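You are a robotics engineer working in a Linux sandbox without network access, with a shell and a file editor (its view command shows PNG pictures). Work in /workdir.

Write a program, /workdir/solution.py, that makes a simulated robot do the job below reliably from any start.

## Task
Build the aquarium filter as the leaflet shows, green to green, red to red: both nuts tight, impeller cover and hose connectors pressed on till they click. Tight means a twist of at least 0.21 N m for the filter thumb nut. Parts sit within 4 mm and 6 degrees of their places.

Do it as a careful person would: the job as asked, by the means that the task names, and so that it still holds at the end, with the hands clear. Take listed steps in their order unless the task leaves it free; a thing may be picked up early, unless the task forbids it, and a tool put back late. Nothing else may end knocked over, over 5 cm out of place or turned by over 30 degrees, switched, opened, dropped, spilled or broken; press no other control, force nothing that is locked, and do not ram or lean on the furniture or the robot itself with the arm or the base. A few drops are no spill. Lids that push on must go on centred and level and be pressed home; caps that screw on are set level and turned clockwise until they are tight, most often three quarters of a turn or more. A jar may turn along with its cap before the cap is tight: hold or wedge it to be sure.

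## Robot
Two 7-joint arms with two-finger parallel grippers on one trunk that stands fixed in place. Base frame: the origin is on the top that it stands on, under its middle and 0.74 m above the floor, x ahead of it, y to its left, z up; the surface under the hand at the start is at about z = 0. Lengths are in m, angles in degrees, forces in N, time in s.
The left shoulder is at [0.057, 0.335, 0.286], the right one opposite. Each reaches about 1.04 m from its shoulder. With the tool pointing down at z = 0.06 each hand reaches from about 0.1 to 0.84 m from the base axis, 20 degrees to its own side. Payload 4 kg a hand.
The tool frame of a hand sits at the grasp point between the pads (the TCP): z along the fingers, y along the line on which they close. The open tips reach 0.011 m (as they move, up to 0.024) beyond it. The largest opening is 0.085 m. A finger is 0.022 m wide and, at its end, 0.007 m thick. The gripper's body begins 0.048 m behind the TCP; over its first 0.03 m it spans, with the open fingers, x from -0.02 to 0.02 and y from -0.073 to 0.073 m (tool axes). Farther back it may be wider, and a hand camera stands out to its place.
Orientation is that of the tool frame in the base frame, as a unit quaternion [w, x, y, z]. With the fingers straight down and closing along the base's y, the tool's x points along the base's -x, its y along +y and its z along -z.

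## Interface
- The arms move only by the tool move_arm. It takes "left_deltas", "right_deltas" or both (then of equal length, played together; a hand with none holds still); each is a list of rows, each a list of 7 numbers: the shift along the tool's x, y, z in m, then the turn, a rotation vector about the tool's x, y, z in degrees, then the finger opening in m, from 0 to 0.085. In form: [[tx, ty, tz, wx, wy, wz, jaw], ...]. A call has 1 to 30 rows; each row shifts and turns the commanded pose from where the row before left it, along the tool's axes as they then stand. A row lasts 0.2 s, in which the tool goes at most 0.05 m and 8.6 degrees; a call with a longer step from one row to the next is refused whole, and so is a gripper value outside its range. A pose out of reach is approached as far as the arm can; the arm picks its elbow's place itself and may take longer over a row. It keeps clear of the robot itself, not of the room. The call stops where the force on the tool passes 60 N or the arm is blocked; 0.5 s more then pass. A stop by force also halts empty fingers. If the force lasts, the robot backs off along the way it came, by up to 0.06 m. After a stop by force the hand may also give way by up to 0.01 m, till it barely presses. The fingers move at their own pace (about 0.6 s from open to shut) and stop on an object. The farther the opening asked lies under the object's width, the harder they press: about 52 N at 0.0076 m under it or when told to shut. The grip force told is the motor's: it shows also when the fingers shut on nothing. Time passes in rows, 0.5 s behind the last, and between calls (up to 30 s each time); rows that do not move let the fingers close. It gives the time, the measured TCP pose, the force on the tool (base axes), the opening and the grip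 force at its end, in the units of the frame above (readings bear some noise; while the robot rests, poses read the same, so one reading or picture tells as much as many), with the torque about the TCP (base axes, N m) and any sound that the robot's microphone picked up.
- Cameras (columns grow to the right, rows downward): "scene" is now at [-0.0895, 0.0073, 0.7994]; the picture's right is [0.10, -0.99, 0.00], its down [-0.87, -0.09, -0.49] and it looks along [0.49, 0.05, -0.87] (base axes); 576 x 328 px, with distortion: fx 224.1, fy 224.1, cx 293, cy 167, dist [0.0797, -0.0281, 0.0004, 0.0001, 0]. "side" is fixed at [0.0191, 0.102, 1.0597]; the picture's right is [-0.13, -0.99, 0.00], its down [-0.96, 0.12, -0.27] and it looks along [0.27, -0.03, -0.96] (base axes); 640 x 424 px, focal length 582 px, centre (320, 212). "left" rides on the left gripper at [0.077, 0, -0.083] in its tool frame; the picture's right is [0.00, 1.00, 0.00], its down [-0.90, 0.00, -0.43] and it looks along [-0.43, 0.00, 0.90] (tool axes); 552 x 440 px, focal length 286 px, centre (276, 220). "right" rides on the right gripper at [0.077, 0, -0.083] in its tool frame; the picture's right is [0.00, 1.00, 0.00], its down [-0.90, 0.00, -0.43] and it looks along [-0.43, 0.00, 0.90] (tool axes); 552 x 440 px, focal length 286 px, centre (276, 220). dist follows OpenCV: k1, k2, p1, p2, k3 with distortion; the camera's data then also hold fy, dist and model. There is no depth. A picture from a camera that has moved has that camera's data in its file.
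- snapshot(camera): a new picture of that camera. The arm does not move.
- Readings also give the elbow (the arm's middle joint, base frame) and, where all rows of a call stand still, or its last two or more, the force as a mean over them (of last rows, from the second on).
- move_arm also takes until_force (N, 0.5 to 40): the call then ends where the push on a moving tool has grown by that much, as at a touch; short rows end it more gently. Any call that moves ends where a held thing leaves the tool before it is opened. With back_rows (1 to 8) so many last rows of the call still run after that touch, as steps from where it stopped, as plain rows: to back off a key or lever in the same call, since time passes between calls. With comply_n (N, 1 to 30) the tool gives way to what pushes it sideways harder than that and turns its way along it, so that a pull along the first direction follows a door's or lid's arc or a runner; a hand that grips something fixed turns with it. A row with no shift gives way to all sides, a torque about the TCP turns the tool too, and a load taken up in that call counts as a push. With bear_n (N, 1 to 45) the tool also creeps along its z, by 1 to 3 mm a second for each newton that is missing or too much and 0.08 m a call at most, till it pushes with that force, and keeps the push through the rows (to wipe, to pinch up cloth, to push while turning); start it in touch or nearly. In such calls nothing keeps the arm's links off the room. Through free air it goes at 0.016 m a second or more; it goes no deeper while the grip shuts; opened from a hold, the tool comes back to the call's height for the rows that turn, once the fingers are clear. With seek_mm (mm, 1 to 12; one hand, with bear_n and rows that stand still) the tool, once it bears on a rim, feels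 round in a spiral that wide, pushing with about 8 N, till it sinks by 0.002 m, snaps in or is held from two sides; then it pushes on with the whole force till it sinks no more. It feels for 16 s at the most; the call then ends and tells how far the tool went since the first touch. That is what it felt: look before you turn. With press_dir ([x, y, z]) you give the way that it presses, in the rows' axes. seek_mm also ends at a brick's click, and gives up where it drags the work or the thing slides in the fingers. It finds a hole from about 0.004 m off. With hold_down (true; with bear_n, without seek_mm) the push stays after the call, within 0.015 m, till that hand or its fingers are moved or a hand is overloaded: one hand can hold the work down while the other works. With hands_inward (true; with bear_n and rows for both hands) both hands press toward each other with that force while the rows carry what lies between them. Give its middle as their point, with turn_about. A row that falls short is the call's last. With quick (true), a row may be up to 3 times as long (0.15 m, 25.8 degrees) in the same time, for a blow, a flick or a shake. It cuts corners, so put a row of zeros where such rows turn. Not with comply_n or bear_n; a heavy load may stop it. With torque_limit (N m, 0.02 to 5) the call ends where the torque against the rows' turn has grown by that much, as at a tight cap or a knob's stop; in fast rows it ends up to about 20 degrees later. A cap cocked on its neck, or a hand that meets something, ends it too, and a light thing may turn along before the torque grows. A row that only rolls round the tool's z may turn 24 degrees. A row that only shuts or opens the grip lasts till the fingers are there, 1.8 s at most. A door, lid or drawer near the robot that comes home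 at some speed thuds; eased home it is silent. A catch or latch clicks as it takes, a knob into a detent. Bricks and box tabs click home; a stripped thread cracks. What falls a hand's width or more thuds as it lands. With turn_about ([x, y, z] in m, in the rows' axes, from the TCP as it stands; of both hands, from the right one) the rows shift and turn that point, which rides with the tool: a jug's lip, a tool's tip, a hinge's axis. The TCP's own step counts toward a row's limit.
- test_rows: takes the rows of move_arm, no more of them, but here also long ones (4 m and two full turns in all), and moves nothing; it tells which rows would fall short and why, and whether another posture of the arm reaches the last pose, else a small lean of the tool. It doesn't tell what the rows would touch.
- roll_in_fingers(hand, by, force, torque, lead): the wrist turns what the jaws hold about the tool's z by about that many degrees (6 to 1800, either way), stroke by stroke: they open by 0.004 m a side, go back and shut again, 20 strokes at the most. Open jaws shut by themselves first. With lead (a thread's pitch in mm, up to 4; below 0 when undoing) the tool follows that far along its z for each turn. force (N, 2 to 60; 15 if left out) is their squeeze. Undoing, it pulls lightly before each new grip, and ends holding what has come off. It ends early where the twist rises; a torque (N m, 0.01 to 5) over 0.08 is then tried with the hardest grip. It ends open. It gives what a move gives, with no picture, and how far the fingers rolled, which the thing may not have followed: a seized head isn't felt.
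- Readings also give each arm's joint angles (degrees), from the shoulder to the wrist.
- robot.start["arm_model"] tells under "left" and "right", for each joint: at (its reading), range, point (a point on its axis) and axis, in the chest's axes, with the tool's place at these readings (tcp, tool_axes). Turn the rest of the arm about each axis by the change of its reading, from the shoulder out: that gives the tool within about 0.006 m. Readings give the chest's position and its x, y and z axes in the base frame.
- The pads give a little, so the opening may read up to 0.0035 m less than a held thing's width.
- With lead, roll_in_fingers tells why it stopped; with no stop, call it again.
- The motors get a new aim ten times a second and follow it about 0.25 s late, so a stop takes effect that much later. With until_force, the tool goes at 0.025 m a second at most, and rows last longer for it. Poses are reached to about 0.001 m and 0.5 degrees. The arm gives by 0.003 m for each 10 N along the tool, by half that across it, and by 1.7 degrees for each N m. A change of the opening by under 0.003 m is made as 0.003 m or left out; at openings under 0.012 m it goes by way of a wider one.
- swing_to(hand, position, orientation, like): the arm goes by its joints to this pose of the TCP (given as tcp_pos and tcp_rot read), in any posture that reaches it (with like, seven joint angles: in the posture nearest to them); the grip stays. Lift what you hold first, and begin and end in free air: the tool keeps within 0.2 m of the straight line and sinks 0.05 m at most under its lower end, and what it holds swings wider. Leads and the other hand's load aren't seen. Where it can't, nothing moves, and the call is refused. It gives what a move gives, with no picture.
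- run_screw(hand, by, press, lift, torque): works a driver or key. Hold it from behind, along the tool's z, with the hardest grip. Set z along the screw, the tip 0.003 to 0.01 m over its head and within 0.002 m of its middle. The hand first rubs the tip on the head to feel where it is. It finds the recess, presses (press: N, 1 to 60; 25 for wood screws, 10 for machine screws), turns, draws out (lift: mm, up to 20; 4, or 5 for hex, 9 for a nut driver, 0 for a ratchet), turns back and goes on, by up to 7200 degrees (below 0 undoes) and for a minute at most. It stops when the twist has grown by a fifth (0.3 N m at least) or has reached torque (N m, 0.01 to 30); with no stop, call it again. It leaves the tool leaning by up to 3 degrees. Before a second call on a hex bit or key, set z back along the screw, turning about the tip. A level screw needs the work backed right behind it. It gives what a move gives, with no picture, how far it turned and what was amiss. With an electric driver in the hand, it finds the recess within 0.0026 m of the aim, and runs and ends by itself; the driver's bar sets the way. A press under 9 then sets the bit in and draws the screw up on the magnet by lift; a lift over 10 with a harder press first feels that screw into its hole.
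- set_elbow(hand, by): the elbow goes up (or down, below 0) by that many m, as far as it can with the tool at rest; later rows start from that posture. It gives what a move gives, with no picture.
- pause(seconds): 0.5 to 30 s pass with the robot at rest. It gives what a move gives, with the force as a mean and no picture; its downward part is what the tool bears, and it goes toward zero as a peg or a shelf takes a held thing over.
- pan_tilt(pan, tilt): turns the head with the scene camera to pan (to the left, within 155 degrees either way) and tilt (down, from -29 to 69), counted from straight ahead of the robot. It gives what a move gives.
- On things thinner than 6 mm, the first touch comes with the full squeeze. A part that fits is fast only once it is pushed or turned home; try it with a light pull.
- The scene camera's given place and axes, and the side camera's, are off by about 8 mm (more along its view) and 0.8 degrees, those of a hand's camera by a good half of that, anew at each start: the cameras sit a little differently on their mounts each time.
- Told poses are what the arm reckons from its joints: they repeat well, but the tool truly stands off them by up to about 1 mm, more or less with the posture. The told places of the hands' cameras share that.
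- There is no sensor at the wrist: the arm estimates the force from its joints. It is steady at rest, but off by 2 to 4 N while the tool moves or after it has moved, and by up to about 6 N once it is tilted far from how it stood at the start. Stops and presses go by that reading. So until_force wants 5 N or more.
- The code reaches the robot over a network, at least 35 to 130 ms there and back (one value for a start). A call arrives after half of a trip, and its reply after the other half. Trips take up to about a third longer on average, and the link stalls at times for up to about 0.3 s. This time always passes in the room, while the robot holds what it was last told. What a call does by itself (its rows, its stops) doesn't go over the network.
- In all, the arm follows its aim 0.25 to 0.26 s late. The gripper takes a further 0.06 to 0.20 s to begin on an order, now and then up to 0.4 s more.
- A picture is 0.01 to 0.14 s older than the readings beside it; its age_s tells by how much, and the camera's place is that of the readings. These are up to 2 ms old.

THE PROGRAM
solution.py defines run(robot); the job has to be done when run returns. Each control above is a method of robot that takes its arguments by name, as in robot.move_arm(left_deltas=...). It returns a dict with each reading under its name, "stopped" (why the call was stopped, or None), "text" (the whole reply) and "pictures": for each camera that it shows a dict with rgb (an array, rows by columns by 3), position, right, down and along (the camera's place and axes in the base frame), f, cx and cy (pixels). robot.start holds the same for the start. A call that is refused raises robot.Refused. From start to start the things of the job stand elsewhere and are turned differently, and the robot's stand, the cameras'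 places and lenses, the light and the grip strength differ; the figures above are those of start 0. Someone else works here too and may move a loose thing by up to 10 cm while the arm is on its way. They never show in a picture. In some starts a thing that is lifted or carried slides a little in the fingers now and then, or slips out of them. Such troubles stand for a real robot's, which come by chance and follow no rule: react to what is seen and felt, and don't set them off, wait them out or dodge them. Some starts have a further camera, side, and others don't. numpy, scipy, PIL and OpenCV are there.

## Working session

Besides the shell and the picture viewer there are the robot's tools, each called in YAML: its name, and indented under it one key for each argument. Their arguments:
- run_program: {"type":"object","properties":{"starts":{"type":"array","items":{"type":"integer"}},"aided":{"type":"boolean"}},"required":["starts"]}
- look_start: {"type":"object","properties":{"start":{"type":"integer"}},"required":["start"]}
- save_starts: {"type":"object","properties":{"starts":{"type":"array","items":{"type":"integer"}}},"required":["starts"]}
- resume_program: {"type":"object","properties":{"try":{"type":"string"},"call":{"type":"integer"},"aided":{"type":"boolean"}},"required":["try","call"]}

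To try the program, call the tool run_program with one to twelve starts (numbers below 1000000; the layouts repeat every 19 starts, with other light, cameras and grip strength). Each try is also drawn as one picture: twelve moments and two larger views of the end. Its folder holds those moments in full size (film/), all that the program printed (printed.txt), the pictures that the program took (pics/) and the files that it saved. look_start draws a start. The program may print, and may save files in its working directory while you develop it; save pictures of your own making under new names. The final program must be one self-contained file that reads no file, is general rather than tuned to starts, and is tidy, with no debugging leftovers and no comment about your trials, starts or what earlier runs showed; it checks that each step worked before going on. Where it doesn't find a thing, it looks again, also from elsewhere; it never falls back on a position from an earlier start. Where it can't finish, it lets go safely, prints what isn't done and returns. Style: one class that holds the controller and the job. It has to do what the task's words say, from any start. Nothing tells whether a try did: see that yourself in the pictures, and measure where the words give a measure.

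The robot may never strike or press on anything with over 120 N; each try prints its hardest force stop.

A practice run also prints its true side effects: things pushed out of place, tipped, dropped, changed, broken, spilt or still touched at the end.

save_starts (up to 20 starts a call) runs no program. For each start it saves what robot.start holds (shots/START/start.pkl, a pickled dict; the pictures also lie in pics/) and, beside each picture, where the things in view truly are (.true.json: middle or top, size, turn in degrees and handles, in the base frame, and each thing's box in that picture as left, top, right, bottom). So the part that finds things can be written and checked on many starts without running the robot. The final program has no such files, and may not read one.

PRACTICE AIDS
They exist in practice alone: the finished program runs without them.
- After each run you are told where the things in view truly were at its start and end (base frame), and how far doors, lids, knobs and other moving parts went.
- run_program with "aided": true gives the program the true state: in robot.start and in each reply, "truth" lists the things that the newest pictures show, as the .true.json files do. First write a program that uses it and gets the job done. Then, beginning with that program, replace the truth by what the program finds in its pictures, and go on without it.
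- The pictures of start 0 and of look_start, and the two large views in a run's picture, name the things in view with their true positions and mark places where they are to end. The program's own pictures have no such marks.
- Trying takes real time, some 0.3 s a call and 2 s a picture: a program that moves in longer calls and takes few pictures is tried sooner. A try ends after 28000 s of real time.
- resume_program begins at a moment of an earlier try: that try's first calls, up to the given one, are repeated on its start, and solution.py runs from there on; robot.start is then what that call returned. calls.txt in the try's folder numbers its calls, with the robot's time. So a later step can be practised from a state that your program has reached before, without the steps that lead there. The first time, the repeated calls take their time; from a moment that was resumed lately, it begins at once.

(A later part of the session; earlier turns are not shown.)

run_program:
  starts: [29,30,31,32,33,34,35,36,37,45,46,60]
  aided: true

```text
start 29: the program ran to its end; ended at 916 s after 473 calls; force stops 1, the hardest at 62 N; side effects: none; picture: runs/012_start29/film.png
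truly, at the start (base frame, m): filter case middle [0.229, -0.088, 0.06], turned -92.0 degrees; filter impeller middle [0.454, 0.067, 0.022], turned 98.0 degrees; filter grid middle [0.179, 0.181, 0.05], turned -109.0 degrees; filter grid middle [0.165, 0.139, 0.05], turned -109.0 degrees; black filter foam middle [0.408, 0.207, 0.045], turned -96.0 degrees; blue filter foam middle [0.304, 0.166, 0.045], turned -98.0 degrees; carbon cartridge middle [0.331, 0.314, 0.045], turned 95.0 degrees; filter lid middle [0.391, -0.147, 0.028], turned -101.0 degrees; impeller cover middle [0.369, 0.045, 0.017], turned 28.0 degrees; filter thumb nut middle [0.153, -0.251, 0.009], turned -132.0 degrees; filter thumb nut middle [0.076, -0.194, 0.009], turned 113.0 degrees; green hose connector middle [0.313, -0.35, 0.011], turned 148.0 degrees; red hose connector middle [0.264, -0.294, 0.011], turned -2.0 degrees; aquarium filter leaflet middle [0.587, -0.072, 0.133], turned -91.0 degrees; drip stand middle [0.163, 0.135, 0.013], turned -109.0 degrees; fountain crown middle [0.335, 0.368, 0.01], turned -90.0 degrees
truly, at the end (base frame, m): filter case middle [0.23, -0.139, 0.06], turned -94.0 degrees; filter impeller middle [0.225, -0.208, 0.054], turned -137.0 degrees; filter grid middle [0.23, -0.139, 0.051], turned -94.0 degrees; filter grid middle [0.233, -0.086, 0.051], turned -94.0 degrees; black filter foam middle [0.236, -0.06, 0.051], turned -94.0 degrees; blue filter foam middle [0.232, -0.114, 0.051], turned -94.0 degrees; carbon cartridge middle [0.229, -0.161, 0.051], turned -94.0 degrees; filter lid middle [0.23, -0.138, 0.098], turned -94.0 degrees; impeller cover middle [0.225, -0.209, 0.077], turned 87.0 degrees; filter thumb nut middle [0.153, -0.251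, 0.009], turned -132.0 degrees; filter thumb nut middle [0.222, -0.249, 0.115], turned 39.0 degrees; green hose connector middle [0.313, -0.35, 0.011], turned 148.0 degrees; red hose connector middle [0.264, -0.294, 0.011], turned -2.0 degrees; aquarium filter leaflet middle [0.587, -0.072, 0.133], turned -91.0 degrees
Stopped: no hand can take the nut. Not fitted: nut, nut, red connector, green connector.
11 setbacks

start 30: the program ran to its end; ended at 204 s after 71 calls; force stops 0; side effects: none; picture: runs/012_start30/film.png
truly, at the start (base frame, m): filter case middle [0.226, -0.046, 0.06], turned -93.0 degrees; filter impeller middle [0.076, -0.027, 0.022], turned -5.0 degrees; filter grid middle [0.18, 0.242, 0.05], turned -102.0 degrees; filter grid middle [0.171, 0.197, 0.05], turned -102.0 degrees; black filter foam middle [0.463, 0.295, 0.045], turned 113.0 degrees; blue filter foam middle [0.321, 0.191, 0.045], turned 37.0 degrees; carbon cartridge middle [0.089, -0.107, 0.045], turned -15.0 degrees; filter lid middle [0.367, -0.109, 0.028], turned 102.0 degrees; impeller cover middle [0.233, -0.347, 0.017], turned 178.0 degrees; filter thumb nut middle [0.108, -0.184, 0.009], turned 89.0 degrees; filter thumb nut middle [0.204, -0.251, 0.009], turned -95.0 degrees; red hose connector middle [0.022, -0.208, 0.011], turned -93.0 degrees; aquarium filter leaflet middle [0.576, -0.054, 0.133], turned -87.0 degrees
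truly, at the end (base frame, m): filter case middle [0.226, -0.046, 0.06], turned -93.0 degrees; filter impeller middle [0.076, -0.027, 0.022], turned -5.0 degrees; filter grid middle [0.18, 0.242, 0.05], turned -102.0 degrees; filter grid middle [0.171, 0.197, 0.05], turned -102.0 degrees; black filter foam middle [0.463, 0.295, 0.045], turned 113.0 degrees; blue filter foam middle [0.321, 0.191, 0.045], turned 37.0 degrees; carbon cartridge middle [0.089, -0.107, 0.045], turned -15.0 degrees; filter lid middle [0.367, -0.109, 0.028], turned 102.0 degrees; impeller cover middle [0.233, -0.347, 0.017], turned 178.0 degrees; filter thumb nut middle [0.108, -0.184, 0.009], turned 89.0 degrees; filter thumb nut middle [0.204, -0.251, 0.009], turned -95.0 degrees; green hose connector middle [0.139, -0.398, 0.011], turned -29.0 degrees; red hose connector middle [0.022, -0.208, 0.011], turned -93.0 degrees
Stopped: no hand can take the impeller. Not fitted: impeller, cover, grid, grid, carbon cartridge, blue foam, black foam, lid, nut, nut, red connector, green connector.
7 setbacks

start 31: the program ran to its end; ended at 1094 s after 485 calls; force stops 0; side effects: none; picture: runs/012_start31/film.png
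truly, at the start (base frame, m): filter case middle [0.209, 0.022, 0.06], turned 22.0 degrees; filter impeller middle [0.497, 0.188, 0.022], turned 75.0 degrees; filter grid middle [0.298, 0.338, 0.05], turned -115.0 degrees; filter grid middle [0.279, 0.298, 0.05], turned -115.0 degrees; black filter foam middle [0.473, 0.322, 0.045], turned 118.0 degrees; blue filter foam middle [0.444, 0.012, 0.045], turned 1.0 degrees; carbon cartridge middle [0.377, 0.155, 0.045], turned 94.0 degrees; filter lid middle [0.453, -0.236, 0.028], turned -97.0 degrees; impeller cover middle [0.245, -0.169, 0.017], turned 76.0 degrees; filter thumb nut middle [0.324, -0.258, 0.009], turned -107.0 degrees; filter thumb nut middle [0.332, -0.367, 0.009], turned 17.0 degrees; green hose connector middle [0.244, -0.3, 0.011], turned 51.0 degrees; red hose connector middle [0.147, -0.127, 0.011], turned -153.0 degrees; aquarium filter leaflet middle [0.635, 0.043, 0.133], turned -92.0 degrees; drip stand middle [0.277, 0.294, 0.013], turned -115.0 degrees; fountain crown middle [0.385, 0.468, 0.01], turned -90.0 degrees
truly, at the end (base frame, m): filter case middle [0.24, 0.028, 0.06], turned 22.0 degrees; filter impeller middle [0.304, 0.055, 0.054], turned 85.0 degrees; filter grid middle [0.241, 0.028, 0.051], turned 22.0 degrees; filter grid middle [0.192, 0.008, 0.051], turned 22.0 degrees; black filter foam middle [0.166, -0.003, 0.051], turned 23.0 degrees; blue filter foam middle [0.217, 0.018, 0.051], turned -158.0 degrees; carbon cartridge middle [0.263, 0.038, 0.051], turned 22.0 degrees; filter lid middle [0.24, 0.027, 0.098], turned 22.0 degrees; impeller cover middle [0.305, 0.055, 0.077], turned 128.0 degrees; filter thumb nut middle [0.43, 0.13, 0.009], turned -66.0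 degrees; filter thumb nut middle [0.342, 0.07, 0.114], turned 107.0 degrees; green hose connector middle [0.244, -0.3, 0.011], turned 51.0 degrees; red hose connector middle [0.146, -0.126, 0.011], turned 169.0 degrees; aquarium filter leaflet middle [0.635, 0.043, 0.133], turned -92.0 degrees; drip stand middle [0.277, 0.294, 0.013], turned -115.0 degrees; fountain crown middle [0.385, 0.468, 0.01], turned -90.0 degrees
Stopped: the nut catches on the rim. Not fitted: nut, nut, red connector, green connector.
9 setbacks

start 32: the program ran to its end; ended at 1171 s after 506 calls; force stops 0; side effects: none; picture: runs/012_start32/film.png
truly, at the start (base frame, m): filter case middle [0.285, -0.25, 0.06], turned -90.0 degrees; filter impeller middle [0.467, -0.103, 0.022], turned -131.0 degrees; filter grid middle [0.287, 0.025, 0.05], turned -95.0 degrees; filter grid middle [0.283, -0.02, 0.05], turned -95.0 degrees; black filter foam middle [0.406, -0.006, 0.045], turned -121.0 degrees; blue filter foam middle [0.139, 0.068, 0.045], turned 48.0 degrees; carbon cartridge middle [0.383, -0.13, 0.045], turned -154.0 degrees; filter lid middle [0.429, -0.356, 0.028], turned -81.0 degrees; impeller cover middle [0.16, -0.414, 0.017], turned -103.0 degrees; filter thumb nut middle [0.345, -0.661, 0.009], turned 82.0 degrees; green hose connector middle [0.177, -0.321, 0.011], turned -31.0 degrees; red hose connector middle [0.15, -0.252, 0.011], turned 120.0 degrees; aquarium filter leaflet middle [0.625, -0.241, 0.133], turned -95.0 degrees; drip stand middle [0.282, -0.024, 0.013], turned -95.0 degrees; fountain crown middle [0.385, 0.168, 0.01], turned -90.0 degrees
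truly, at the end (base frame, m): filter case middle [0.278, -0.207, 0.063], turned -87.0 degrees; filter impeller middle [0.281, -0.278, 0.055], turned 151.0 degrees; filter grid middle [0.278, -0.209, 0.053], turned -87.0 degrees; filter grid middle [0.276, -0.155, 0.055], turned -87.0 degrees; black filter foam middle [0.275, -0.128, 0.055], turned -87.0 degrees; blue filter foam middle [0.277, -0.182, 0.054], turned 93.0 degrees; carbon cartridge middle [0.28, -0.232, 0.053], turned 93.0 degrees; filter lid middle [0.278, -0.208, 0.1], turned -87.0 degrees; impeller cover middle [0.281, -0.278, 0.078], turned -46.0 degrees; filter thumb nut middle [0.272, -0.099, 0.119], turned 149.0 degrees; filter thumb nut middle [0.283, -0.318, 0.115], turned 124.0 degrees; green hose connector middle [0.176, -0.323, 0.011], turned -68.0 degrees; red hose connector middle [0.149, -0.253, 0.011], turned 158.0 degrees; drip stand middle [0.282, -0.023, 0.013], turned -96.0 degrees
Stopped: no hand can take the nut. Not fitted: nut, red connector, green connector.
9 setbacks

start 33: the program ran to its end; ended at 661 s after 517 calls; force stops 0; side effects: none; picture: runs/012_start33/film.png
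truly, at the start (base frame, m): filter case middle [0.277, -0.032, 0.06], turned -90.0 degrees; filter impeller middle [0.143, -0.049, 0.022], turned 108.0 degrees; filter grid middle [0.342, 0.255, 0.05], turned -67.0 degrees; filter grid middle [0.36, 0.214, 0.05], turned -67.0 degrees; black filter foam middle [0.483, 0.093, 0.045], turned 89.0 degrees; blue filter foam middle [0.147, 0.155, 0.045], turned 8.0 degrees; carbon cartridge middle [0.397, 0.019, 0.045], turned -15.0 degrees; filter lid middle [0.407, -0.185, 0.028], turned -97.0 degrees; impeller cover middle [0.16, -0.277, 0.017], turned 173.0 degrees; filter thumb nut middle [0.29, -0.244, 0.009], turned -95.0 degrees; filter thumb nut middle [0.423, -0.351, 0.009], turned 76.0 degrees; green hose connector middle [0.263, -0.315, 0.011], turned -7.0 degrees; red hose connector middle [0.193, 0.027, 0.011], turned 76.0 degrees; drip stand middle [0.362, 0.21, 0.013], turned -67.0 degrees; fountain crown middle [0.385, 0.368, 0.01], turned -90.0 degrees; aquarium filter leaflet middle [0.631, -0.04, 0.133], turned -90.0 degrees
truly, at the end (base frame, m): filter case middle [0.277, -0.032, 0.06], turned -90.0 degrees; filter impeller middle [0.277, -0.102, 0.054], turned 30.0 degrees; filter grid middle [0.278, 0.021, 0.051], turned -90.0 degrees; filter grid middle [0.277, -0.033, 0.051], turned -90.0 degrees; black filter foam middle [0.412, 0.029, 0.04], turned -60.0 degrees; blue filter foam middle [0.278, -0.007, 0.051], turned 90.0 degrees; carbon cartridge middle [0.278, -0.055, 0.051], turned 90.0 degrees; filter lid middle [0.407, -0.185, 0.028], turned -97.0 degrees; impeller cover middle [0.277, -0.102, 0.077], turned 174.0 degrees; filter thumb nut middle [0.29, -0.244, 0.009], turned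 -95.0 degrees; filter thumb nut middle [0.423, -0.351, 0.009], turned 76.0 degrees; green hose connector middle [0.263, -0.315, 0.011], turned -7.0 degrees; red hose connector middle [0.193, 0.027, 0.011], turned 76.0 degrees; aquarium filter leaflet middle [0.631, -0.04, 0.133], turned -90.0 degrees; drip stand middle [0.362, 0.21, 0.013], turned -67.0 degrees; fountain motor base middle [0.32, 0.72, 0.051], turned -90.0 degrees
Stopped: the right hand finds no way. Not fitted: black foam, lid, nut, nut, red connector, green connector.
9 setbacks

start 34: the program ran to its end; ended at 513 s after 287 calls; force stops 0; side effects: none; picture: runs/012_start34/film.png
truly, at the start (base frame, m): filter case middle [0.249, -0.022, 0.06], turned -96.0 degrees; filter impeller middle [0.192, 0.27, 0.022], turned -84.0 degrees; filter grid middle [0.308, 0.29, 0.05], turned -109.0 degrees; filter grid middle [0.294, 0.247, 0.05], turned -109.0 degrees; black filter foam middle [0.415, 0.231, 0.045], turned -35.0 degrees; blue filter foam middle [0.423, 0.123, 0.045], turned 146.0 degrees; carbon cartridge middle [0.132, -0.089, 0.045], turned -116.0 degrees; filter lid middle [0.398, -0.064, 0.028], turned -103.0 degrees; impeller cover middle [0.118, 0.133, 0.017], turned 0.0 degrees; filter thumb nut middle [0.382, -0.351, 0.009], turned 123.0 degrees; filter thumb nut middle [0.273, -0.251, 0.009], turned 164.0 degrees; green hose connector middle [0.104, -0.228, 0.011], turned 36.0 degrees; red hose connector middle [0.444, -0.236, 0.011], turned 54.0 degrees; aquarium filter leaflet middle [0.585, 0.057, 0.133], turned -89.0 degrees; mailer leaflet middle [0.811, -0.02, 0.133], turned 90.0 degrees
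truly, at the end (base frame, m): filter case middle [0.248, -0.022, 0.06], turned -96.0 degrees; filter impeller middle [0.241, -0.092, 0.054], turned 144.0 degrees; filter grid middle [0.119, 0.171, 0.002], turned 30.0 degrees; filter grid middle [0.249, -0.022, 0.051], turned -96.0 degrees; black filter foam middle [0.415, 0.231, 0.045], turned -35.0 degrees; blue filter foam middle [0.423, 0.123, 0.045], turned 146.0 degrees; carbon cartridge middle [0.132, -0.089, 0.045], turned -116.0 degrees; filter lid middle [0.398, -0.064, 0.028], turned -103.0 degrees; impeller cover middle [0.241, -0.092, 0.077], turned -33.0 degrees; filter thumb nut middle [0.382, -0.351, 0.009], turned 123.0 degrees; filter thumb nut middle [0.273, -0.251, 0.009], turned 164.0 degrees; green hose connector middle [0.104, -0.228, 0.011], turned 36.0 degrees; red hose connector middle [0.444, -0.236, 0.011], turned 54.0 degrees; drip stand middle [0.292, 0.242, 0.013], turned -109.0 degrees; fountain tower middle [0.37, 0.67, 0.077], turned -90.0 degrees; fountain motor base middle [0.27, 0.82, 0.051], turned -90.0 degrees
Stopped: the right hand finds no way. Not fitted: grid, carbon cartridge, blue foam, black foam, lid, nut, nut, red connector, green connector.
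9 setbacks

start 35: the program ran to its end; ended at 598 s after 349 calls; force stops 0; side effects: af lid is still touched; picture: runs/012_start35/film.png
truly, at the start (base frame, m): filter case middle [0.226, -0.065, 0.06], turned -73.0 degrees; filter impeller middle [0.373, -0.013, 0.022], turned 45.0 degrees; filter grid middle [0.283, 0.254, 0.05], turned -89.0 degrees; filter grid middle [0.283, 0.209, 0.05], turned -89.0 degrees; black filter foam middle [0.431, 0.21, 0.045], turned -169.0 degrees; blue filter foam middle [0.086, 0.156, 0.045], turned 28.0 degrees; carbon cartridge middle [0.449, 0.067, 0.045], turned -112.0 degrees; filter lid middle [0.252, -0.41, 0.028], turned -180.0 degrees; impeller cover middle [0.27, -0.307, 0.017], turned -119.0 degrees; filter thumb nut middle [0.397, -0.232, 0.009], turned -128.0 degrees; filter thumb nut middle [0.205, -0.272, 0.009], turned 145.0 degrees; green hose connector middle [0.466, -0.064, 0.011], turned -31.0 degrees; red hose connector middle [0.463, -0.267, 0.011], turned -131.0 degrees; aquarium filter leaflet middle [0.635, -0.097, 0.133], turned -89.0 degrees; drip stand middle [0.283, 0.204, 0.013], turned -89.0 degrees
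truly, at the end (base frame, m): filter case middle [0.225, -0.065, 0.06], turned -72.0 degrees; filter impeller middle [0.246, -0.132, 0.054], turned 48.0 degrees; filter grid middle [0.208, -0.015, 0.051], turned 108.0 degrees; filter grid middle [0.224, -0.066, 0.051], turned -72.0 degrees; black filter foam middle [0.2, 0.009, 0.051], turned 108.0 degrees; blue filter foam middle [0.216, -0.041, 0.051], turned 108.0 degrees; carbon cartridge middle [0.232, -0.089, 0.051], turned -72.0 degrees; filter lid middle [0.226, -0.064, 0.183], turned -62.0 degrees; impeller cover middle [0.246, -0.132, 0.077], turned -132.0 degrees; filter thumb nut middle [0.397, -0.232, 0.009], turned -128.0 degrees; filter thumb nut middle [0.205, -0.272, 0.009], turned 145.0 degrees; green hose connector middle [0.466, -0.064, 0.011], turned -31.0 degrees; red hose connector middle [0.463, -0.267, 0.011], turned -131.0 degrees; drip stand middle [0.283, 0.204, 0.013], turned -89.0 degrees; aquarium filter leaflet middle [0.635, -0.097, 0.133], turned -89.0 degrees
Stopped: there is no place to set the lid down. Not fitted: lid, nut, nut, red connector, green connector.
The hand could not be cleared: there is no place to set the lid down.
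9 setbacks

start 36: the program ran to its end; ended at 877 s after 414 calls; force stops 0; side effects: none; picture: runs/012_start36/film.png
truly, at the start (base frame, m): filter case middle [0.242, 0.049, 0.06], turned -4.0 degrees; filter impeller middle [0.361, 0.139, 0.022], turned -48.0 degrees; filter grid middle [0.202, 0.272, 0.05], turned -91.0 degrees; filter grid middle [0.202, 0.227, 0.05], turned -91.0 degrees; black filter foam middle [0.442, 0.214, 0.045], turned 115.0 degrees; blue filter foam middle [0.271, -0.098, 0.045], turned -90.0 degrees; carbon cartridge middle [0.19, -0.183, 0.045], turned -103.0 degrees; filter lid middle [0.46, -0.192, 0.028], turned -89.0 degrees; impeller cover middle [0.167, -0.251, 0.017], turned -15.0 degrees; filter thumb nut middle [0.27, -0.275, 0.009], turned 14.0 degrees; filter thumb nut middle [0.266, -0.353, 0.009], turned -159.0 degrees; green hose connector middle [0.177, -0.043, 0.011], turned -41.0 degrees; red hose connector middle [0.304, -0.198, 0.011], turned 175.0 degrees; aquarium filter leaflet middle [0.629, 0.008, 0.133], turned -92.0 degrees; drip stand middle [0.202, 0.223, 0.013], turned -91.0 degrees; fountain crown middle [0.385, 0.368, 0.01], turned -90.0 degrees
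truly, at the end (base frame, m): filter case middle [0.269, 0.051, 0.06], turned -5.0 degrees; filter impeller middle [0.339, 0.045, 0.054], turned -121.0 degrees; filter grid middle [0.27, 0.05, 0.051], turned 175.0 degrees; filter grid middle [0.217, 0.056, 0.051], turned 175.0 degrees; black filter foam middle [0.19, 0.057, 0.051], turned 175.0 degrees; blue filter foam middle [0.244, 0.053, 0.051], turned -5.0 degrees; carbon cartridge middle [0.293, 0.05, 0.051], turned -5.0 degrees; filter lid middle [0.269, 0.051, 0.098], turned -5.0 degrees; impeller cover middle [0.339, 0.044, 0.077], turned -105.0 degrees; filter thumb nut middle [0.27, -0.275, 0.009], turned 14.0 degrees; filter thumb nut middle [0.379, 0.041, 0.114], turned 92.0 degrees; green hose connector middle [0.176, -0.044, 0.011], turned -79.0 degrees; red hose connector middle [0.304, -0.2, 0.011], turned -147.0 degrees
Stopped: the left hand finds no way. Not fitted: nut, nut, red connector, green connector.
8 setbacks

start 37: the program ran to its end; ended at 1088 s after 540 calls; force stops 0; side effects: af green on the floor; picture: runs/012_start37/film.png
truly, at the start (base frame, m): filter case middle [0.28, -0.03, 0.06], turned -82.0 degrees; filter impeller middle [0.39, 0.129, 0.022], turned 165.0 degrees; filter grid middle [0.152, 0.242, 0.05], turned -64.0 degrees; filter grid middle [0.171, 0.201, 0.05], turned -64.0 degrees; black filter foam middle [0.473, 0.241, 0.045], turned -34.0 degrees; blue filter foam middle [0.401, -0.037, 0.045], turned 108.0 degrees; carbon cartridge middle [0.139, -0.019, 0.045], turned -48.0 degrees; filter lid middle [0.445, -0.226, 0.028], turned 90.0 degrees; impeller cover middle [0.256, -0.304, 0.017], turned -62.0 degrees; filter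 thumb nut middle [0.321, -0.279, 0.009], turned -3.0 degrees; filter thumb nut middle [0.181, -0.205, 0.009], turned -133.0 degrees; green hose connector middle [0.273, -0.209, 0.011], turned -97.0 degrees; red hose connector middle [0.232, -0.417, 0.011], turned -99.0 degrees; aquarium filter leaflet middle [0.636, -0.027, 0.133], turned -89.0 degrees; mailer leaflet middle [0.861, -0.12, 0.133], turned 90.0 degrees
truly, at the end (base frame, m): filter case middle [0.278, -0.073, 0.06], turned -84.0 degrees; filter impeller middle [0.286, -0.143, 0.054], turned 88.0 degrees; filter grid middle [0.279, -0.074, 0.051], turned 96.0 degrees; filter grid middle [0.273, -0.021, 0.051], turned 96.0 degrees; black filter foam middle [0.27, 0.005, 0.051], turned -84.0 degrees; blue filter foam middle [0.276, -0.047, 0.051], turned 96.0 degrees; carbon cartridge middle [0.281, -0.097, 0.051], turned -84.0 degrees; filter lid middle [0.28, -0.074, 0.098], turned -84.0 degrees; impeller cover middle [0.286, -0.143, 0.077], turned -29.0 degrees; filter thumb nut middle [0.29, -0.183, 0.115], turned 7.0 degrees; filter thumb nut middle [0.277, -0.151, 0.119], turned -30.0 degrees; green hose connector middle [0.611, -1.561, -0.716], turned -61.0 degrees; red hose connector middle [0.232, -0.417, 0.011], turned -99.0 degrees
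Stopped: no hand can take the nut. Not fitted: nut, nut, red connector, green connector.
11 setbacks

start 45: the program ran to its end; ended at 583 s after 308 calls; force stops 0; side effects: none; picture: runs/012_start45/film.png
truly, at the start (base frame, m): filter case middle [0.282, -0.038, 0.06], turned -89.0 degrees; filter impeller middle [0.286, 0.234, 0.022], turned -158.0 degrees; filter grid middle [0.156, 0.25, 0.05], turned -62.0 degrees; filter grid middle [0.177, 0.211, 0.05], turned -62.0 degrees; black filter foam middle [0.411, 0.242, 0.045], turned 74.0 degrees; blue filter foam middle [0.404, 0.138, 0.045], turned -95.0 degrees; carbon cartridge middle [0.473, 0.048, 0.045], turned 103.0 degrees; filter lid middle [0.432, -0.126, 0.028], turned 72.0 degrees; impeller cover middle [0.094, -0.07, 0.017], turned 65.0 degrees; filter thumb nut middle [0.179, -0.131, 0.009], turned -26.0 degrees; filter thumb nut middle [0.409, -0.323, 0.009], turned -124.0 degrees; green hose connector middle [0.23, -0.268, 0.011], turned -34.0 degrees; red hose connector middle [0.159, -0.298, 0.011], turned -64.0 degrees; aquarium filter leaflet middle [0.631, -0.032, 0.133], turned -91.0 degrees; fountain crown middle [0.385, 0.368, 0.01], turned -90.0 degrees; drip stand middle [0.179, 0.207, 0.013], turned -62.0 degrees
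truly, at the end (base frame, m): filter case middle [0.285, -0.098, 0.06], turned -89.0 degrees; filter impeller middle [0.285, -0.168, 0.054], turned -59.0 degrees; filter grid middle [0.156, 0.25, 0.05], turned -62.0 degrees; filter grid middle [0.177, 0.211, 0.05], turned -62.0 degrees; black filter foam middle [0.411, 0.242, 0.045], turned 74.0 degrees; blue filter foam middle [0.404, 0.138, 0.045], turned -95.0 degrees; carbon cartridge middle [0.473, 0.048, 0.045], turned 103.0 degrees; filter lid middle [0.432, -0.126, 0.028], turned 72.0 degrees; impeller cover middle [0.284, -0.046, 0.023], turned -145.0 degrees; filter thumb nut middle [0.179, -0.131, 0.009], turned -26.0 degrees; filter thumb nut middle [0.409, -0.323, 0.009], turned -124.0 degrees; green hose connector middle [0.23, -0.268, 0.011], turned -34.0 degrees; red hose connector middle [0.159, -0.298, 0.011], turned -64.0 degrees; drip stand middle [0.179, 0.207, 0.013], turned -62.0 degrees; aquarium filter leaflet middle [0.631, -0.032, 0.133], turned -91.0 degrees; fountain motor base middle [0.32, 0.72, 0.051], turned -90.0 degrees
Stopped: the case is not where it was. Not fitted: cover, grid, grid, carbon cartridge, blue foam, black foam, lid, nut, nut, red connector, green connector.
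8 setbacks

start 46: the program ran to its end; ended at 2 s after 2 calls; force stops 0; side effects: none; picture: runs/012_start46/film.png
truly, at the start (base frame, m): filter case middle [0.177, -0.155, 0.06], turned -108.0 degrees; filter impeller middle [0.402, 0.121, 0.022], turned 111.0 degrees; filter grid middle [0.238, 0.185, 0.05], turned -86.0 degrees; filter grid middle [0.242, 0.14, 0.05], turned -86.0 degrees; black filter foam middle [0.115, 0.051, 0.045], turned -23.0 degrees; blue filter foam middle [0.399, -0.051, 0.045], turned 6.0 degrees; carbon cartridge middle [0.412, 0.194, 0.045], turned -78.0 degrees; filter lid middle [0.382, -0.266, 0.028], turned -79.0 degrees; impeller cover middle [0.14, -0.344, 0.017], turned 90.0 degrees; filter thumb nut middle [0.21, -0.33, 0.009], turned -49.0 degrees; filter thumb nut middle [0.264, -0.363, 0.009], turned -25.0 degrees; green hose connector middle [0.166, -0.449, 0.011], turned -124.0 degrees; red hose connector middle [0.292, -0.422, 0.011], turned -4.0 degrees; aquarium filter leaflet middle [0.579, -0.073, 0.133], turned -91.0 degrees; mailer leaflet middle [0.811, -0.17, 0.133], turned 90.0 degrees
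truly, at the end (base frame, m): filter case middle [0.177, -0.155, 0.06], turned -108.0 degrees; filter impeller middle [0.402, 0.121, 0.022], turned 111.0 degrees; filter grid middle [0.238, 0.185, 0.05], turned -86.0 degrees; filter grid middle [0.242, 0.14, 0.05], turned -86.0 degrees; black filter foam middle [0.115, 0.051, 0.045], turned -23.0 degrees; blue filter foam middle [0.399, -0.051, 0.045], turned 6.0 degrees; carbon cartridge middle [0.412, 0.194, 0.045], turned -78.0 degrees; filter lid middle [0.382, -0.266, 0.028], turned -79.0 degrees; impeller cover middle [0.14, -0.344, 0.017], turned 90.0 degrees; filter thumb nut middle [0.21, -0.33, 0.009], turned -49.0 degrees; filter thumb nut middle [0.264, -0.363, 0.009], turned -25.0 degrees; green hose connector middle [0.166, -0.449, 0.011], turned -124.0 degrees; red hose connector middle [0.292, -0.422, 0.011], turned -4.0 degrees; aquarium filter leaflet middle [0.579, -0.073, 0.133], turned -91.0 degrees
Stopped: the hand fell short. Not fitted: impeller, cover, grid, grid, carbon cartridge, blue foam, black foam, lid, nut, nut, red connector, green connector.
The hand could not be cleared: the hand fell short.
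0 setbacks

start 60: the program ran to its end; ended at 1396 s after 578 calls; force stops 0; side effects: none; picture: runs/012_start60/film.png
truly, at the start (base frame, m): filter case middle [0.221, 0.061, 0.06], turned -26.0 degrees; filter impeller middle [0.485, 0.313, 0.022], turned 89.0 degrees; filter grid middle [0.221, 0.334, 0.05], turned -84.0 degrees; filter grid middle [0.226, 0.289, 0.05], turned -84.0 degrees; black filter foam middle [0.38, 0.303, 0.045], turned -95.0 degrees; blue filter foam middle [0.358, 0.196, 0.045], turned -100.0 degrees; carbon cartridge middle [0.477, 0.144, 0.045], turned 28.0 degrees; filter lid middle [0.453, -0.074, 0.028], turned -84.0 degrees; impeller cover middle [0.19, -0.099, 0.017], turned 43.0 degrees; filter thumb nut middle [0.267, -0.111, 0.009], turned 93.0 degrees; filter thumb nut middle [0.318, -0.092, 0.009], turned -2.0 degrees; green hose connector middle [0.157, -0.223, 0.011], turned 59.0 degrees; red hose connector middle [0.355, -0.318, 0.011], turned -43.0 degrees; aquarium filter leaflet middle [0.641, 0.057, 0.133], turned -91.0 degrees; fountain crown middle [0.385, 0.468, 0.01], turned -90.0 degrees; drip stand middle [0.227, 0.285, 0.013], turned -84.0 degrees
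truly, at the end (base frame, m): filter case middle [0.218, 0.065, 0.06], turned -28.0 degrees; filter impeller middle [0.281, 0.033, 0.054], turned 35.0 degrees; filter grid middle [0.22, 0.065, 0.051], turned -28.0 degrees; filter grid middle [0.172, 0.09, 0.051], turned -28.0 degrees; black filter foam middle [0.148, 0.104, 0.051], turned -28.0 degrees; blue filter foam middle [0.195, 0.079, 0.051], turned -28.0 degrees; carbon cartridge middle [0.238, 0.055, 0.051], turned -28.0 degrees; filter lid middle [0.218, 0.066, 0.098], turned -28.0 degrees; impeller cover middle [0.28, 0.032, 0.077], turned 46.0 degrees; filter thumb nut middle [0.121, 0.117, 0.114], turned 22.0 degrees; filter thumb nut middle [0.315, 0.014, 0.115], turned -16.0 degrees; green hose connector middle [0.157, -0.223, 0.011], turned 59.0 degrees; red hose connector middle [0.355, -0.318, 0.011], turned -43.0 degrees
Stopped: the nut is not to be found. Not fitted: nut, nut, red connector, green connector.
7 setbacks
```

```bash
cd /workdir; for s in 29 30 31 32 33 34 35 36 37 45 46 60; do echo "--- $s"; grep -h "SETBACK\|BAD\|TRUTH" runs/012_start$s/log.txt | cut -c1-170 | awk '{k=$0; sub(/#[0-9]+/,"",k); if (k!=p) print; p=k}' | head -16; done
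```

```text
--- 29
   TRUTH #84 filter impeller now [0.228, -0.159, 0.054] -151.0 0 was [0.454, 0.067, 0.022]
   TRUTH #117 impeller cover now [0.227, -0.159, 0.077] 26.0 0 was [0.369, 0.045, 0.017]
SETBACK #118 the hand fell short
   TRUTH #133 filter case now [0.23, -0.1, 0.06] -93.0 0 was [0.229, -0.088, 0.06]
   TRUTH #133 filter impeller now [0.227, -0.17, 0.054] -156.0 0 was [0.228, -0.159, 0.054]
track case score 0.54 fill 0.93 n 584 (4.78 1.39 -0.41 | 0.02 -0.04 -1.07) [231.2 -92.3 0.1 yaw -92.8 tilt 0.1] ERR 1.1 7.6 0.1 tilt 0/0 BAD
track case score 0.52 fill 0.99 n 614 (0.66 -0.08 -0.03 | 0.01 -0.01 0.03) [231.1 -93.0 0.1 yaw -92.8 tilt 0.1] ERR 1.0 6.9 0.1 tilt 0/0 BAD
SETBACK #153 the cover does not click
   TRUTH #170 impeller cover now [0.226, -0.168, 0.077] 49.0 0 was [0.227, -0.159, 0.077]
SETBACK #171 the hand fell short
   TRUTH #186 filter case now [0.229, -0.108, 0.06] -93.0 0 was [0.23, -0.1, 0.06]
   TRUTH #186 filter impeller now [0.226, -0.178, 0.054] -135.0 0 was [0.227, -0.17, 0.054]
track case score 0.57 fill 0.97 n 592 (3.73 -0.46 -0.68 | -0.05 0.03 0.33) [229.9 -100.9 -0.3 yaw -92.8 tilt 0.2] ERR 0.8 6.9 -0.3 tilt 0/0 BAD
track case score 0.51 fill 0.99 n 592 (-0.27 -0.05 0.36 | 0.03 -0.04 0.06) [229.8 -100.6 0.1 yaw -92.7 tilt 0.2] ERR 0.7 7.2 0.1 tilt 0/0 BAD
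   TRUTH #206 impeller cover now [0.226, -0.178, 0.077] 88.0 0 was [0.226, -0.168, 0.077]
   TRUTH #238 filter grid now [0.229, -0.108, 0.051] -92.0 0 was [0.165, 0.139, 0.05]
--- 30
SETBACK #58 no hand can take the impeller
--- 31
   TRUTH #84 filter impeller now [0.275, 0.048, 0.054] 82.0 0 was [0.497, 0.188, 0.022]
confirm impeller score 0.75 fill 0.94 n 95 (-1.11 -0.09 2.90 | -0.31 -0.58 0.31) off [-1.1 -0.1  2.9] tilt 0.7 ERR -1.9 -0.4 3.3 tilt 1/0 BAD
   TRUTH #117 impeller cover now [0.274, 0.048, 0.077] 127.0 0 was [0.245, -0.169, 0.017]
   TRUTH #149 filter grid now [0.21, 0.022, 0.051] 22.0 0 was [0.279, 0.298, 0.05]
   TRUTH #180 filter grid now [0.161, 0.003, 0.051] 22.0 0 was [0.21, 0.022, 0.051]
SETBACK #209 the carbon cartridge sticks
   TRUTH #237 carbon cartridge now [0.232, 0.032, 0.051] 22.0 0 was [0.377, 0.155, 0.045]
   TRUTH #268 blue filter foam now [0.186, 0.013, 0.051] -158.0 0 was [0.444, 0.012, 0.045]
   TRUTH #300 black filter foam now [0.135, -0.007, 0.051] 22.0 0 was [0.473, 0.322, 0.045]
   TRUTH #332 filter lid now [0.209, 0.022, 0.098] 22.0 0 was [0.453, -0.236, 0.028]
   TRUTH #366 impeller cover now [0.278, 0.047, 0.077] 126.0 0 was [0.274, 0.048, 0.077]
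   TRUTH #368 filter thumb nut now [0.315, 0.061, 0.114] 105.0 0 was [0.332, -0.367, 0.009]
confirm nut score 0.74 fill 0.99 n 85 (0.36 2.19 5.26 | 0.07 -0.58 -0.00) off [ 2.2 -0.4  5.3] tilt 0.6 ERR 2.0 0.2 5.3 tilt 1/0 BAD
SETBACK #372 the nut is not home
track nut score 0.73 fill 0.99 n 82 (-1.16 2.05 0.09 | -0.99 -0.48 -0.01) [315.5 59.3 110.9 yaw 110.6 tilt 1.0] ERR 0.3 -1.7 5.4 tilt 1/0 BAD
track nut score 0.66 fill 0.99 n 105 (-0.14 0.44 -0.52 | 0.80 0.45 0.01) [315.1 59.0 110.3 yaw 110.6 tilt 0.6] ERR 0.1 -1.9 4.8 tilt 1/0 BAD
--- 32
   TRUTH #85 filter impeller now [0.286, -0.32, 0.054] 150.0 0 was [0.467, -0.103, 0.022]
   TRUTH #111 impeller cover now [0.28, -0.5, 0.017] -133.0 0 was [0.16, -0.414, 0.017]
SETBACK #155 the right hand finds no way
   TRUTH #172 impeller cover now [0.285, -0.321, 0.077] -49.0 0 was [0.28, -0.5, 0.017]
   TRUTH #204 filter grid now [0.286, -0.252, 0.051] -90.0 0 was [0.283, -0.02, 0.05]
   TRUTH #235 filter grid now [0.286, -0.198, 0.051] -90.0 0 was [0.286, -0.252, 0.051]
   TRUTH #266 carbon cartridge now [0.286, -0.275, 0.051] 90.0 0 was [0.383, -0.13, 0.045]
   TRUTH #297 blue filter foam now [0.286, -0.224, 0.051] 90.0 0 was [0.139, 0.068, 0.045]
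   TRUTH #329 black filter foam now [0.287, -0.171, 0.051] -91.0 0 was [0.406, -0.006, 0.045]
SETBACK #348 the lid is out of the fingers
   TRUTH #390 filter lid now [0.285, -0.25, 0.098] -90.0 0 was [0.429, -0.356, 0.028]
   TRUTH #424 filter thumb nut now [0.285, -0.361, 0.114] 121.0 0 was [0.16, -0.577, 0.009]
confirm nut score 0.75 fill 0.99 n 89 (-1.21 -0.08 2.99 | -0.92 -0.07 -0.00) off [-0.1  1.2  3. ] tilt 0.9 ERR 2.1 0.1 3.8 tilt 1/0 BAD
   TRUTH #458 black filter foam now [0.283, -0.171, 0.051] -89.0 0 was [0.287, -0.171, 0.051]
   TRUTH #459 filter grid now [0.282, -0.198, 0.051] -89.0 0 was [0.286, -0.198, 0.051]
   TRUTH #460 filter thumb nut now [0.281, -0.14, 0.114] 145.0 0 was [0.285, -0.361, 0.114]
--- 33
   TRUTH #84 filter impeller now [0.277, -0.102, 0.054] 30.0 0 was [0.143, -0.049, 0.022]
   TRUTH #110 impeller cover now [0.1, -0.17, 0.017] -127.0 0 was [0.16, -0.277, 0.017]
   TRUTH #118 impeller cover now [0.169, -0.193, 0.017] -127.0 0 was [0.1, -0.17, 0.017]
   TRUTH #119 impeller cover now [0.179, -0.196, 0.017] -127.0 0 was [0.169, -0.193, 0.017]
track cover score 0.13 fill 0.02 n 171 (-0.83 0.45 0.15 | -0.00 -0.00 -0.00) [101.1 -171.1 0.3 yaw 150.0 tilt 0.0] ERR -78.0 24.9 -0.2 tilt 0/0 BAD
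SETBACK #120 the cover is not where it was
   TRUTH #164 impeller cover now [0.277, -0.102, 0.077] 174.0 0 was [0.179, -0.196, 0.017]
   TRUTH #195 filter grid now [0.277, -0.032, 0.051] -90.0 1 was [0.36, 0.214, 0.05]
   TRUTH #226 filter grid now [0.278, 0.02, 0.051] -90.0 0 was [0.277, -0.032, 0.051]
SETBACK #242 stopped in row 3 (left hand): the held thing left the tool; the commanded pose is now the measured one
   TRUTH #285 carbon cartridge now [0.278, -0.055, 0.051] 90.0 0 was [0.397, 0.019, 0.045]
   TRUTH #316 blue filter foam now [0.278, -0.007, 0.051] 90.0 0 was [0.147, 0.155, 0.045]
load black foam score 0.70 fill 0.99 n 98 tries 1 change (-4.01 -0.16 1.20 | -0.25 0.46 0.18) ERR 3.3 1.1 2.4 tilt 1/0 BAD
SETBACK #358 the right hand finds no way
   TRUTH #514 black filter foam now [0.412, 0.029, 0.04] -60.0 90 was [0.483, 0.093, 0.045]
--- 34
   TRUTH #64 filter impeller now [0.128, 0.23, 0.017] -69.0 67 was [0.192, 0.27, 0.022]
   TRUTH #65 filter impeller now [0.116, 0.214, 0.012] -73.0 76 was [0.128, 0.23, 0.017]
track impeller score 0.17 fill 0.02 n 236 (-1.22 -0.55 0.35 | -0.00 0.00 -2.95) [193.3 269.0 0.4 yaw 153.2 tilt 0.0] ERR 77.3 55.0 9.9 tilt 0/76 BAD
SETBACK #66 the impeller is not where it was
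   TRUTH #124 filter impeller now [0.16, 0.25, 0.022] 42.0 0 was [0.116, 0.214, 0.012]
   TRUTH #153 filter impeller now [0.242, -0.093, 0.054] 144.0 0 was [0.16, 0.25, 0.022]
   TRUTH #186 impeller cover now [0.241, -0.092, 0.077] -33.0 0 was [0.118, 0.133, 0.017]
   TRUTH #217 filter grid now [0.249, -0.024, 0.051] -96.0 0 was [0.294, 0.247, 0.05]
confirm grid score 0.64 fill 0.99 n 101 (1.04 0.42 8.54 | 0.05 -0.93 -0.16) off [1.  0.4 8.5] tilt 0.9 ERR 0.6 -0.1 9.1 tilt 1/0 BAD
SETBACK #221 the grid is not home
track grid score 0.74 fill 0.99 n 95 (1.17 0.78 -0.11 | -1.01 -4.01 -0.37) [248.9 -23.7 15.0 yaw 83.3 tilt 3.1] ERR -1.2 -1.9 8.9 tilt 3/0 BAD
track grid score 0.55 fill 0.99 n 103 (0.24 0.68 -0.38 | -0.39 -1.44 -0.43) [248.3 -23.4 14.6 yaw 82.9 tilt 4.6] ERR -2.3 -2.6 8.4 tilt 5/0 BAD
track grid score 0.76 fill 0.97 n 82 (5.00 1.99 -0.11 | -0.17 1.40 0.33) [309.6 282.1 5.1 yaw -108.7 tilt 0.3] ERR 2.4 -5.8 0.1 tilt 0/0 BAD
track grid score 0.61 fill 0.99 n 106 (-1.02 -0.46 0.67 | -0.18 0.31 -0.19) [309.5 283.2 5.7 yaw -108.9 tilt 0.3] ERR 2.3 -5.0 0.7 tilt 0/0 BAD
load grid score 0.75 fill 0.99 n 107 tries 2 change (-0.10 -0.01 12.02 | 0.02 -23.46 -0.10) ERR -6.0 -19.3 -7.9 tilt 23/4 BAD
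SETBACK #270 the right hand finds no way
--- 35
   TRUTH #84 filter impeller now [0.247, -0.132, 0.054] 47.0 0 was [0.373, -0.013, 0.022]
   TRUTH #116 impeller cover now [0.247, -0.132, 0.077] -132.0 0 was [0.27, -0.307, 0.017]
   TRUTH #148 filter grid now [0.226, -0.066, 0.051] -72.0 0 was [0.283, 0.209, 0.05]
confirm grid score 0.66 fill 0.99 n 102 (1.10 0.27 7.75 | 0.51 -0.91 0.41) off [1.1 0.3 7.8] tilt 1.0 ERR 0.6 -0.6 8.3 tilt 1/0 BAD
SETBACK #152 the grid is not home
track grid score 0.80 fill 0.99 n 95 (2.54 0.78 -0.21 | -0.20 -3.42 -0.49) [225.6 -65.0 14.0 yaw 107.4 tilt 2.6] ERR -0.3 -1.1 8.0 tilt 3/0 BAD
track grid score 0.67 fill 0.99 n 104 (0.16 0.65 -0.10 | -0.35 -1.38 -0.30) [224.9 -65.1 13.9 yaw 107.1 tilt 4.0] ERR -0.9 -2.2 7.8 tilt 4/0 BAD
SETBACK #188 the right hand finds no way
   TRUTH #216 filter grid now [0.208, -0.015, 0.051] 108.0 0 was [0.226, -0.066, 0.051]
   TRUTH #248 carbon cartridge now [0.232, -0.089, 0.051] -72.0 0 was [0.449, 0.067, 0.045]
   TRUTH #280 blue filter foam now [0.216, -0.041, 0.051] 108.0 0 was [0.086, 0.156, 0.045]
   TRUTH #312 black filter foam now [0.2, 0.009, 0.051] 108.0 0 was [0.431, 0.21, 0.045]
SETBACK #335 the lid is askew in the fingers
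SETBACK #337 there is no place to set the lid down
--- 36
   TRUTH #84 filter impeller now [0.313, 0.044, 0.054] -124.0 0 was [0.361, 0.139, 0.022]
   TRUTH #117 impeller cover now [0.312, 0.044, 0.077] -103.0 0 was [0.167, -0.251, 0.017]
   TRUTH #149 filter grid now [0.243, 0.048, 0.051] 176.0 0 was [0.202, 0.227, 0.05]
   TRUTH #180 filter grid now [0.19, 0.052, 0.051] 176.0 0 was [0.243, 0.048, 0.051]
SETBACK #210 the carbon cartridge sticks
   TRUTH #225 carbon cartridge now [0.266, 0.049, 0.051] -4.0 0 was [0.19, -0.183, 0.045]
   TRUTH #257 blue filter foam now [0.217, 0.051, 0.051] -3.0 0 was [0.271, -0.098, 0.045]
   TRUTH #288 black filter foam now [0.163, 0.054, 0.051] 177.0 0 was [0.442, 0.214, 0.045]
   TRUTH #319 filter lid now [0.242, 0.049, 0.098] -4.0 0 was [0.46, -0.192, 0.028]
load nut score 0.52 fill 0.99 n 92 tries 2 change (1.39 0.02 -1.66 | -0.00 0.57 -0.01) ERR 0.2 -0.9 3.1 tilt 0/0 BAD
load nut score 0.58 fill 0.99 n 91 tries 1 change (-0.08 -0.04 0.36 | -0.00 -0.61 -0.01) ERR 0.1 -0.8 3.2 tilt 1/1 BAD
   TRUTH #345 filter thumb nut now [0.16, -0.2, 0.009] -160.0 0 was [0.266, -0.353, 0.009]
   TRUTH #379 filter thumb nut now [0.352, 0.043, 0.114] 94.0 0 was [0.16, -0.2, 0.009]
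confirm nut score 0.75 fill 0.99 n 84 (-1.59 0.60 3.11 | 0.34 -0.55 0.00) off [-0.6 -1.6  3.1] tilt 0.6 ERR -1.3 -1.9 3.5 tilt 1/0 BAD
SETBACK #383 the nut is not home
track nut score 0.72 fill 0.99 n 81 (-3.25 0.39 0.01 | 0.21 -0.32 -0.00) [351.2 44.4 109.1 yaw -93.4 tilt 0.3] ERR -0.7 1.3 3.6 tilt 0/0 BAD
--- 37
   TRUTH #84 filter impeller now [0.29, -0.1, 0.054] 98.0 0 was [0.39, 0.129, 0.022]
   TRUTH #117 impeller cover now [0.29, -0.1, 0.077] -54.0 0 was [0.256, -0.304, 0.017]
SETBACK #118 the hand fell short
   TRUTH #133 filter case now [0.283, -0.041, 0.06] -83.0 0 was [0.28, -0.03, 0.06]
   TRUTH #133 filter impeller now [0.29, -0.111, 0.054] 92.0 0 was [0.29, -0.1, 0.054]
track case score 0.58 fill 0.91 n 637 (3.80 1.13 0.37 | -0.03 -0.00 -0.90) [281.4 -32.3 0.8 yaw -82.8 tilt 0.2] ERR -1.5 8.5 0.8 tilt 0/0 BAD
track case score 0.57 fill 0.97 n 638 (1.27 -0.15 -0.34 | -0.02 -0.02 0.03) [281.4 -33.6 0.5 yaw -82.7 tilt 0.2] ERR -1.5 7.2 0.5 tilt 0/0 BAD
SETBACK #151 the cover does not click
   TRUTH #168 impeller cover now [0.291, -0.111, 0.077] -29.0 0 was [0.29, -0.1, 0.077]
   TRUTH #200 filter grid now [0.283, -0.042, 0.051] 97.0 0 was [0.171, 0.201, 0.05]
confirm grid score 0.74 fill 0.99 n 102 (-2.16 0.20 4.29 | 0.18 0.87 0.26) off [-2.2  0.2  4.3] tilt 0.9 ERR -0.3 0.8 4.6 tilt 1/0 BAD
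SETBACK #204 the grid is not home
track grid score 0.66 fill 0.99 n 97 (3.16 -0.46 0.57 | -0.14 -1.07 -0.51) [282.7 -42.5 11.2 yaw -83.6 tilt 0.0] ERR -0.3 -1.5 5.2 tilt 0/0 BAD
track grid score 0.65 fill 0.99 n 101 (-3.11 -0.12 -0.67 | 0.54 -1.01 0.40) [282.2 -39.4 10.5 yaw -83.2 tilt 1.1] ERR -1.3 2.3 4.5 tilt 1/0 BAD
confirm grid score 0.72 fill 0.99 n 99 (-1.16 0.62 5.36 | -0.03 1.07 -0.28) off [-1.2  0.6  5.4] tilt 1.1 ERR 0.4 1.4 5.8 tilt 1/0 BAD
SETBACK #237 the grid is not home
--- 45
SETBACK #70 stopped in row 3 (right hand): the held thing left the tool; the commanded pose is now the measured one
   TRUTH #112 filter impeller now [0.284, -0.108, 0.054] -89.0 0 was [0.286, 0.234, 0.022]
   TRUTH #146 impeller cover now [0.283, -0.109, 0.077] 65.0 0 was [0.094, -0.07, 0.017]
SETBACK #147 the hand fell short
   TRUTH #162 filter case now [0.282, -0.048, 0.06] -88.0 0 was [0.282, -0.038, 0.06]
   TRUTH #162 filter impeller now [0.285, -0.119, 0.054] -84.0 0 was [0.284, -0.108, 0.054]
track case score 0.62 fill 0.93 n 724 (1.59 -0.41 -0.11 | 0.01 0.04 0.61) [280.7 -39.5 -0.1 yaw -87.9 tilt 0.1] ERR -1.3 8.4 -0.1 tilt 0/0 BAD
track case score 0.61 fill 0.99 n 769 (1.82 0.15 0.24 | -0.01 0.00 0.05) [280.9 -41.3 0.1 yaw -87.8 tilt 0.1] ERR -1.1 6.6 0.1 tilt 0/0 BAD
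track case score 0.57 fill 0.99 n 744 (-0.04 0.13 -0.04 | -0.01 0.01 -0.03) [281.1 -41.3 0.1 yaw -87.9 tilt 0.1] ERR -0.9 6.6 0.1 tilt 0/0 BAD
SETBACK #179 the cover catches on the rim
   TRUTH #196 impeller cover now [0.284, -0.119, 0.077] 97.0 0 was [0.283, -0.109, 0.077]
SETBACK #197 the hand fell short
   TRUTH #212 filter case now [0.282, -0.063, 0.06] -88.0 0 was [0.282, -0.048, 0.06]
   TRUTH #212 filter impeller now [0.285, -0.134, 0.054] -68.0 1 was [0.285, -0.119, 0.054]
track case score 0.54 fill 0.98 n 659 (6.36 0.53 -0.06 | 0.03 -0.00 0.04) [282.0 -54.0 0.1 yaw -87.8 tilt 0.1] ERR -0.0 8.9 0.1 tilt 0/0 BAD
track case score 0.51 fill 0.99 n 694 (0.24 0.11 0.29 | 0.03 -0.01 -0.02) [282.1 -54.3 0.3 yaw -87.9 tilt 0.1] ERR 0.1 8.6 0.3 tilt 0/0 BAD
--- 46
--- 60
   TRUTH #84 filter impeller now [0.284, 0.03, 0.054] 33.0 0 was [0.485, 0.313, 0.022]
   TRUTH #116 impeller cover now [0.284, 0.03, 0.077] 47.0 0 was [0.19, -0.099, 0.017]
   TRUTH #150 filter grid now [0.221, 0.061, 0.051] -26.0 1 was [0.226, 0.289, 0.05]
   TRUTH #181 filter grid now [0.174, 0.085, 0.051] -26.0 0 was [0.221, 0.061, 0.051]
   TRUTH #212 carbon cartridge now [0.242, 0.052, 0.051] -26.0 0 was [0.477, 0.144, 0.045]
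   TRUTH #243 blue filter foam now [0.199, 0.074, 0.051] -26.0 0 was [0.358, 0.196, 0.045]
   TRUTH #274 black filter foam now [0.15, 0.098, 0.051] -26.0 0 was [0.38, 0.303, 0.045]
   TRUTH #305 filter lid now [0.221, 0.062, 0.098] -26.0 0 was [0.453, -0.074, 0.028]
   TRUTH #342 filter thumb nut now [0.319, 0.012, 0.114] -15.0 0 was [0.318, -0.092, 0.009]
confirm nut score 0.78 fill 0.99 n 89 (0.65 1.44 3.24 | -0.21 -0.11 -0.00) off [ 1.4 -0.7  3.2] tilt 0.2 ERR 1.2 -1.0 4.0 tilt 0/0 BAD
SETBACK #346 the nut is not home
track nut score 0.75 fill 0.99 n 80 (-0.89 1.20 0.49 | 0.23 -0.30 0.00) [319.0 10.0 110.0 yaw 93.3 tilt 0.6] ERR 0.1 -2.0 4.5 tilt 1/0 BAD
track nut score 0.72 fill 0.99 n 101 (-0.69 0.17 -0.21 | -0.25 0.66 -0.00) [318.8 9.3 109.8 yaw 93.3 tilt 0.4] ERR -0.1 -2.6 4.3 tilt 0/0 BAD
   TRUTH #361 filter case now [0.226, 0.059, 0.074] -26.0 7 was [0.221, 0.061, 0.06]
   TRUTH #361 filter impeller now [0.289, 0.028, 0.076] 34.0 7 was [0.284, 0.03, 0.054]
   TRUTH #361 filter grid now [0.227, 0.058, 0.065] -26.0 8 was [0.174, 0.085, 0.051]
```

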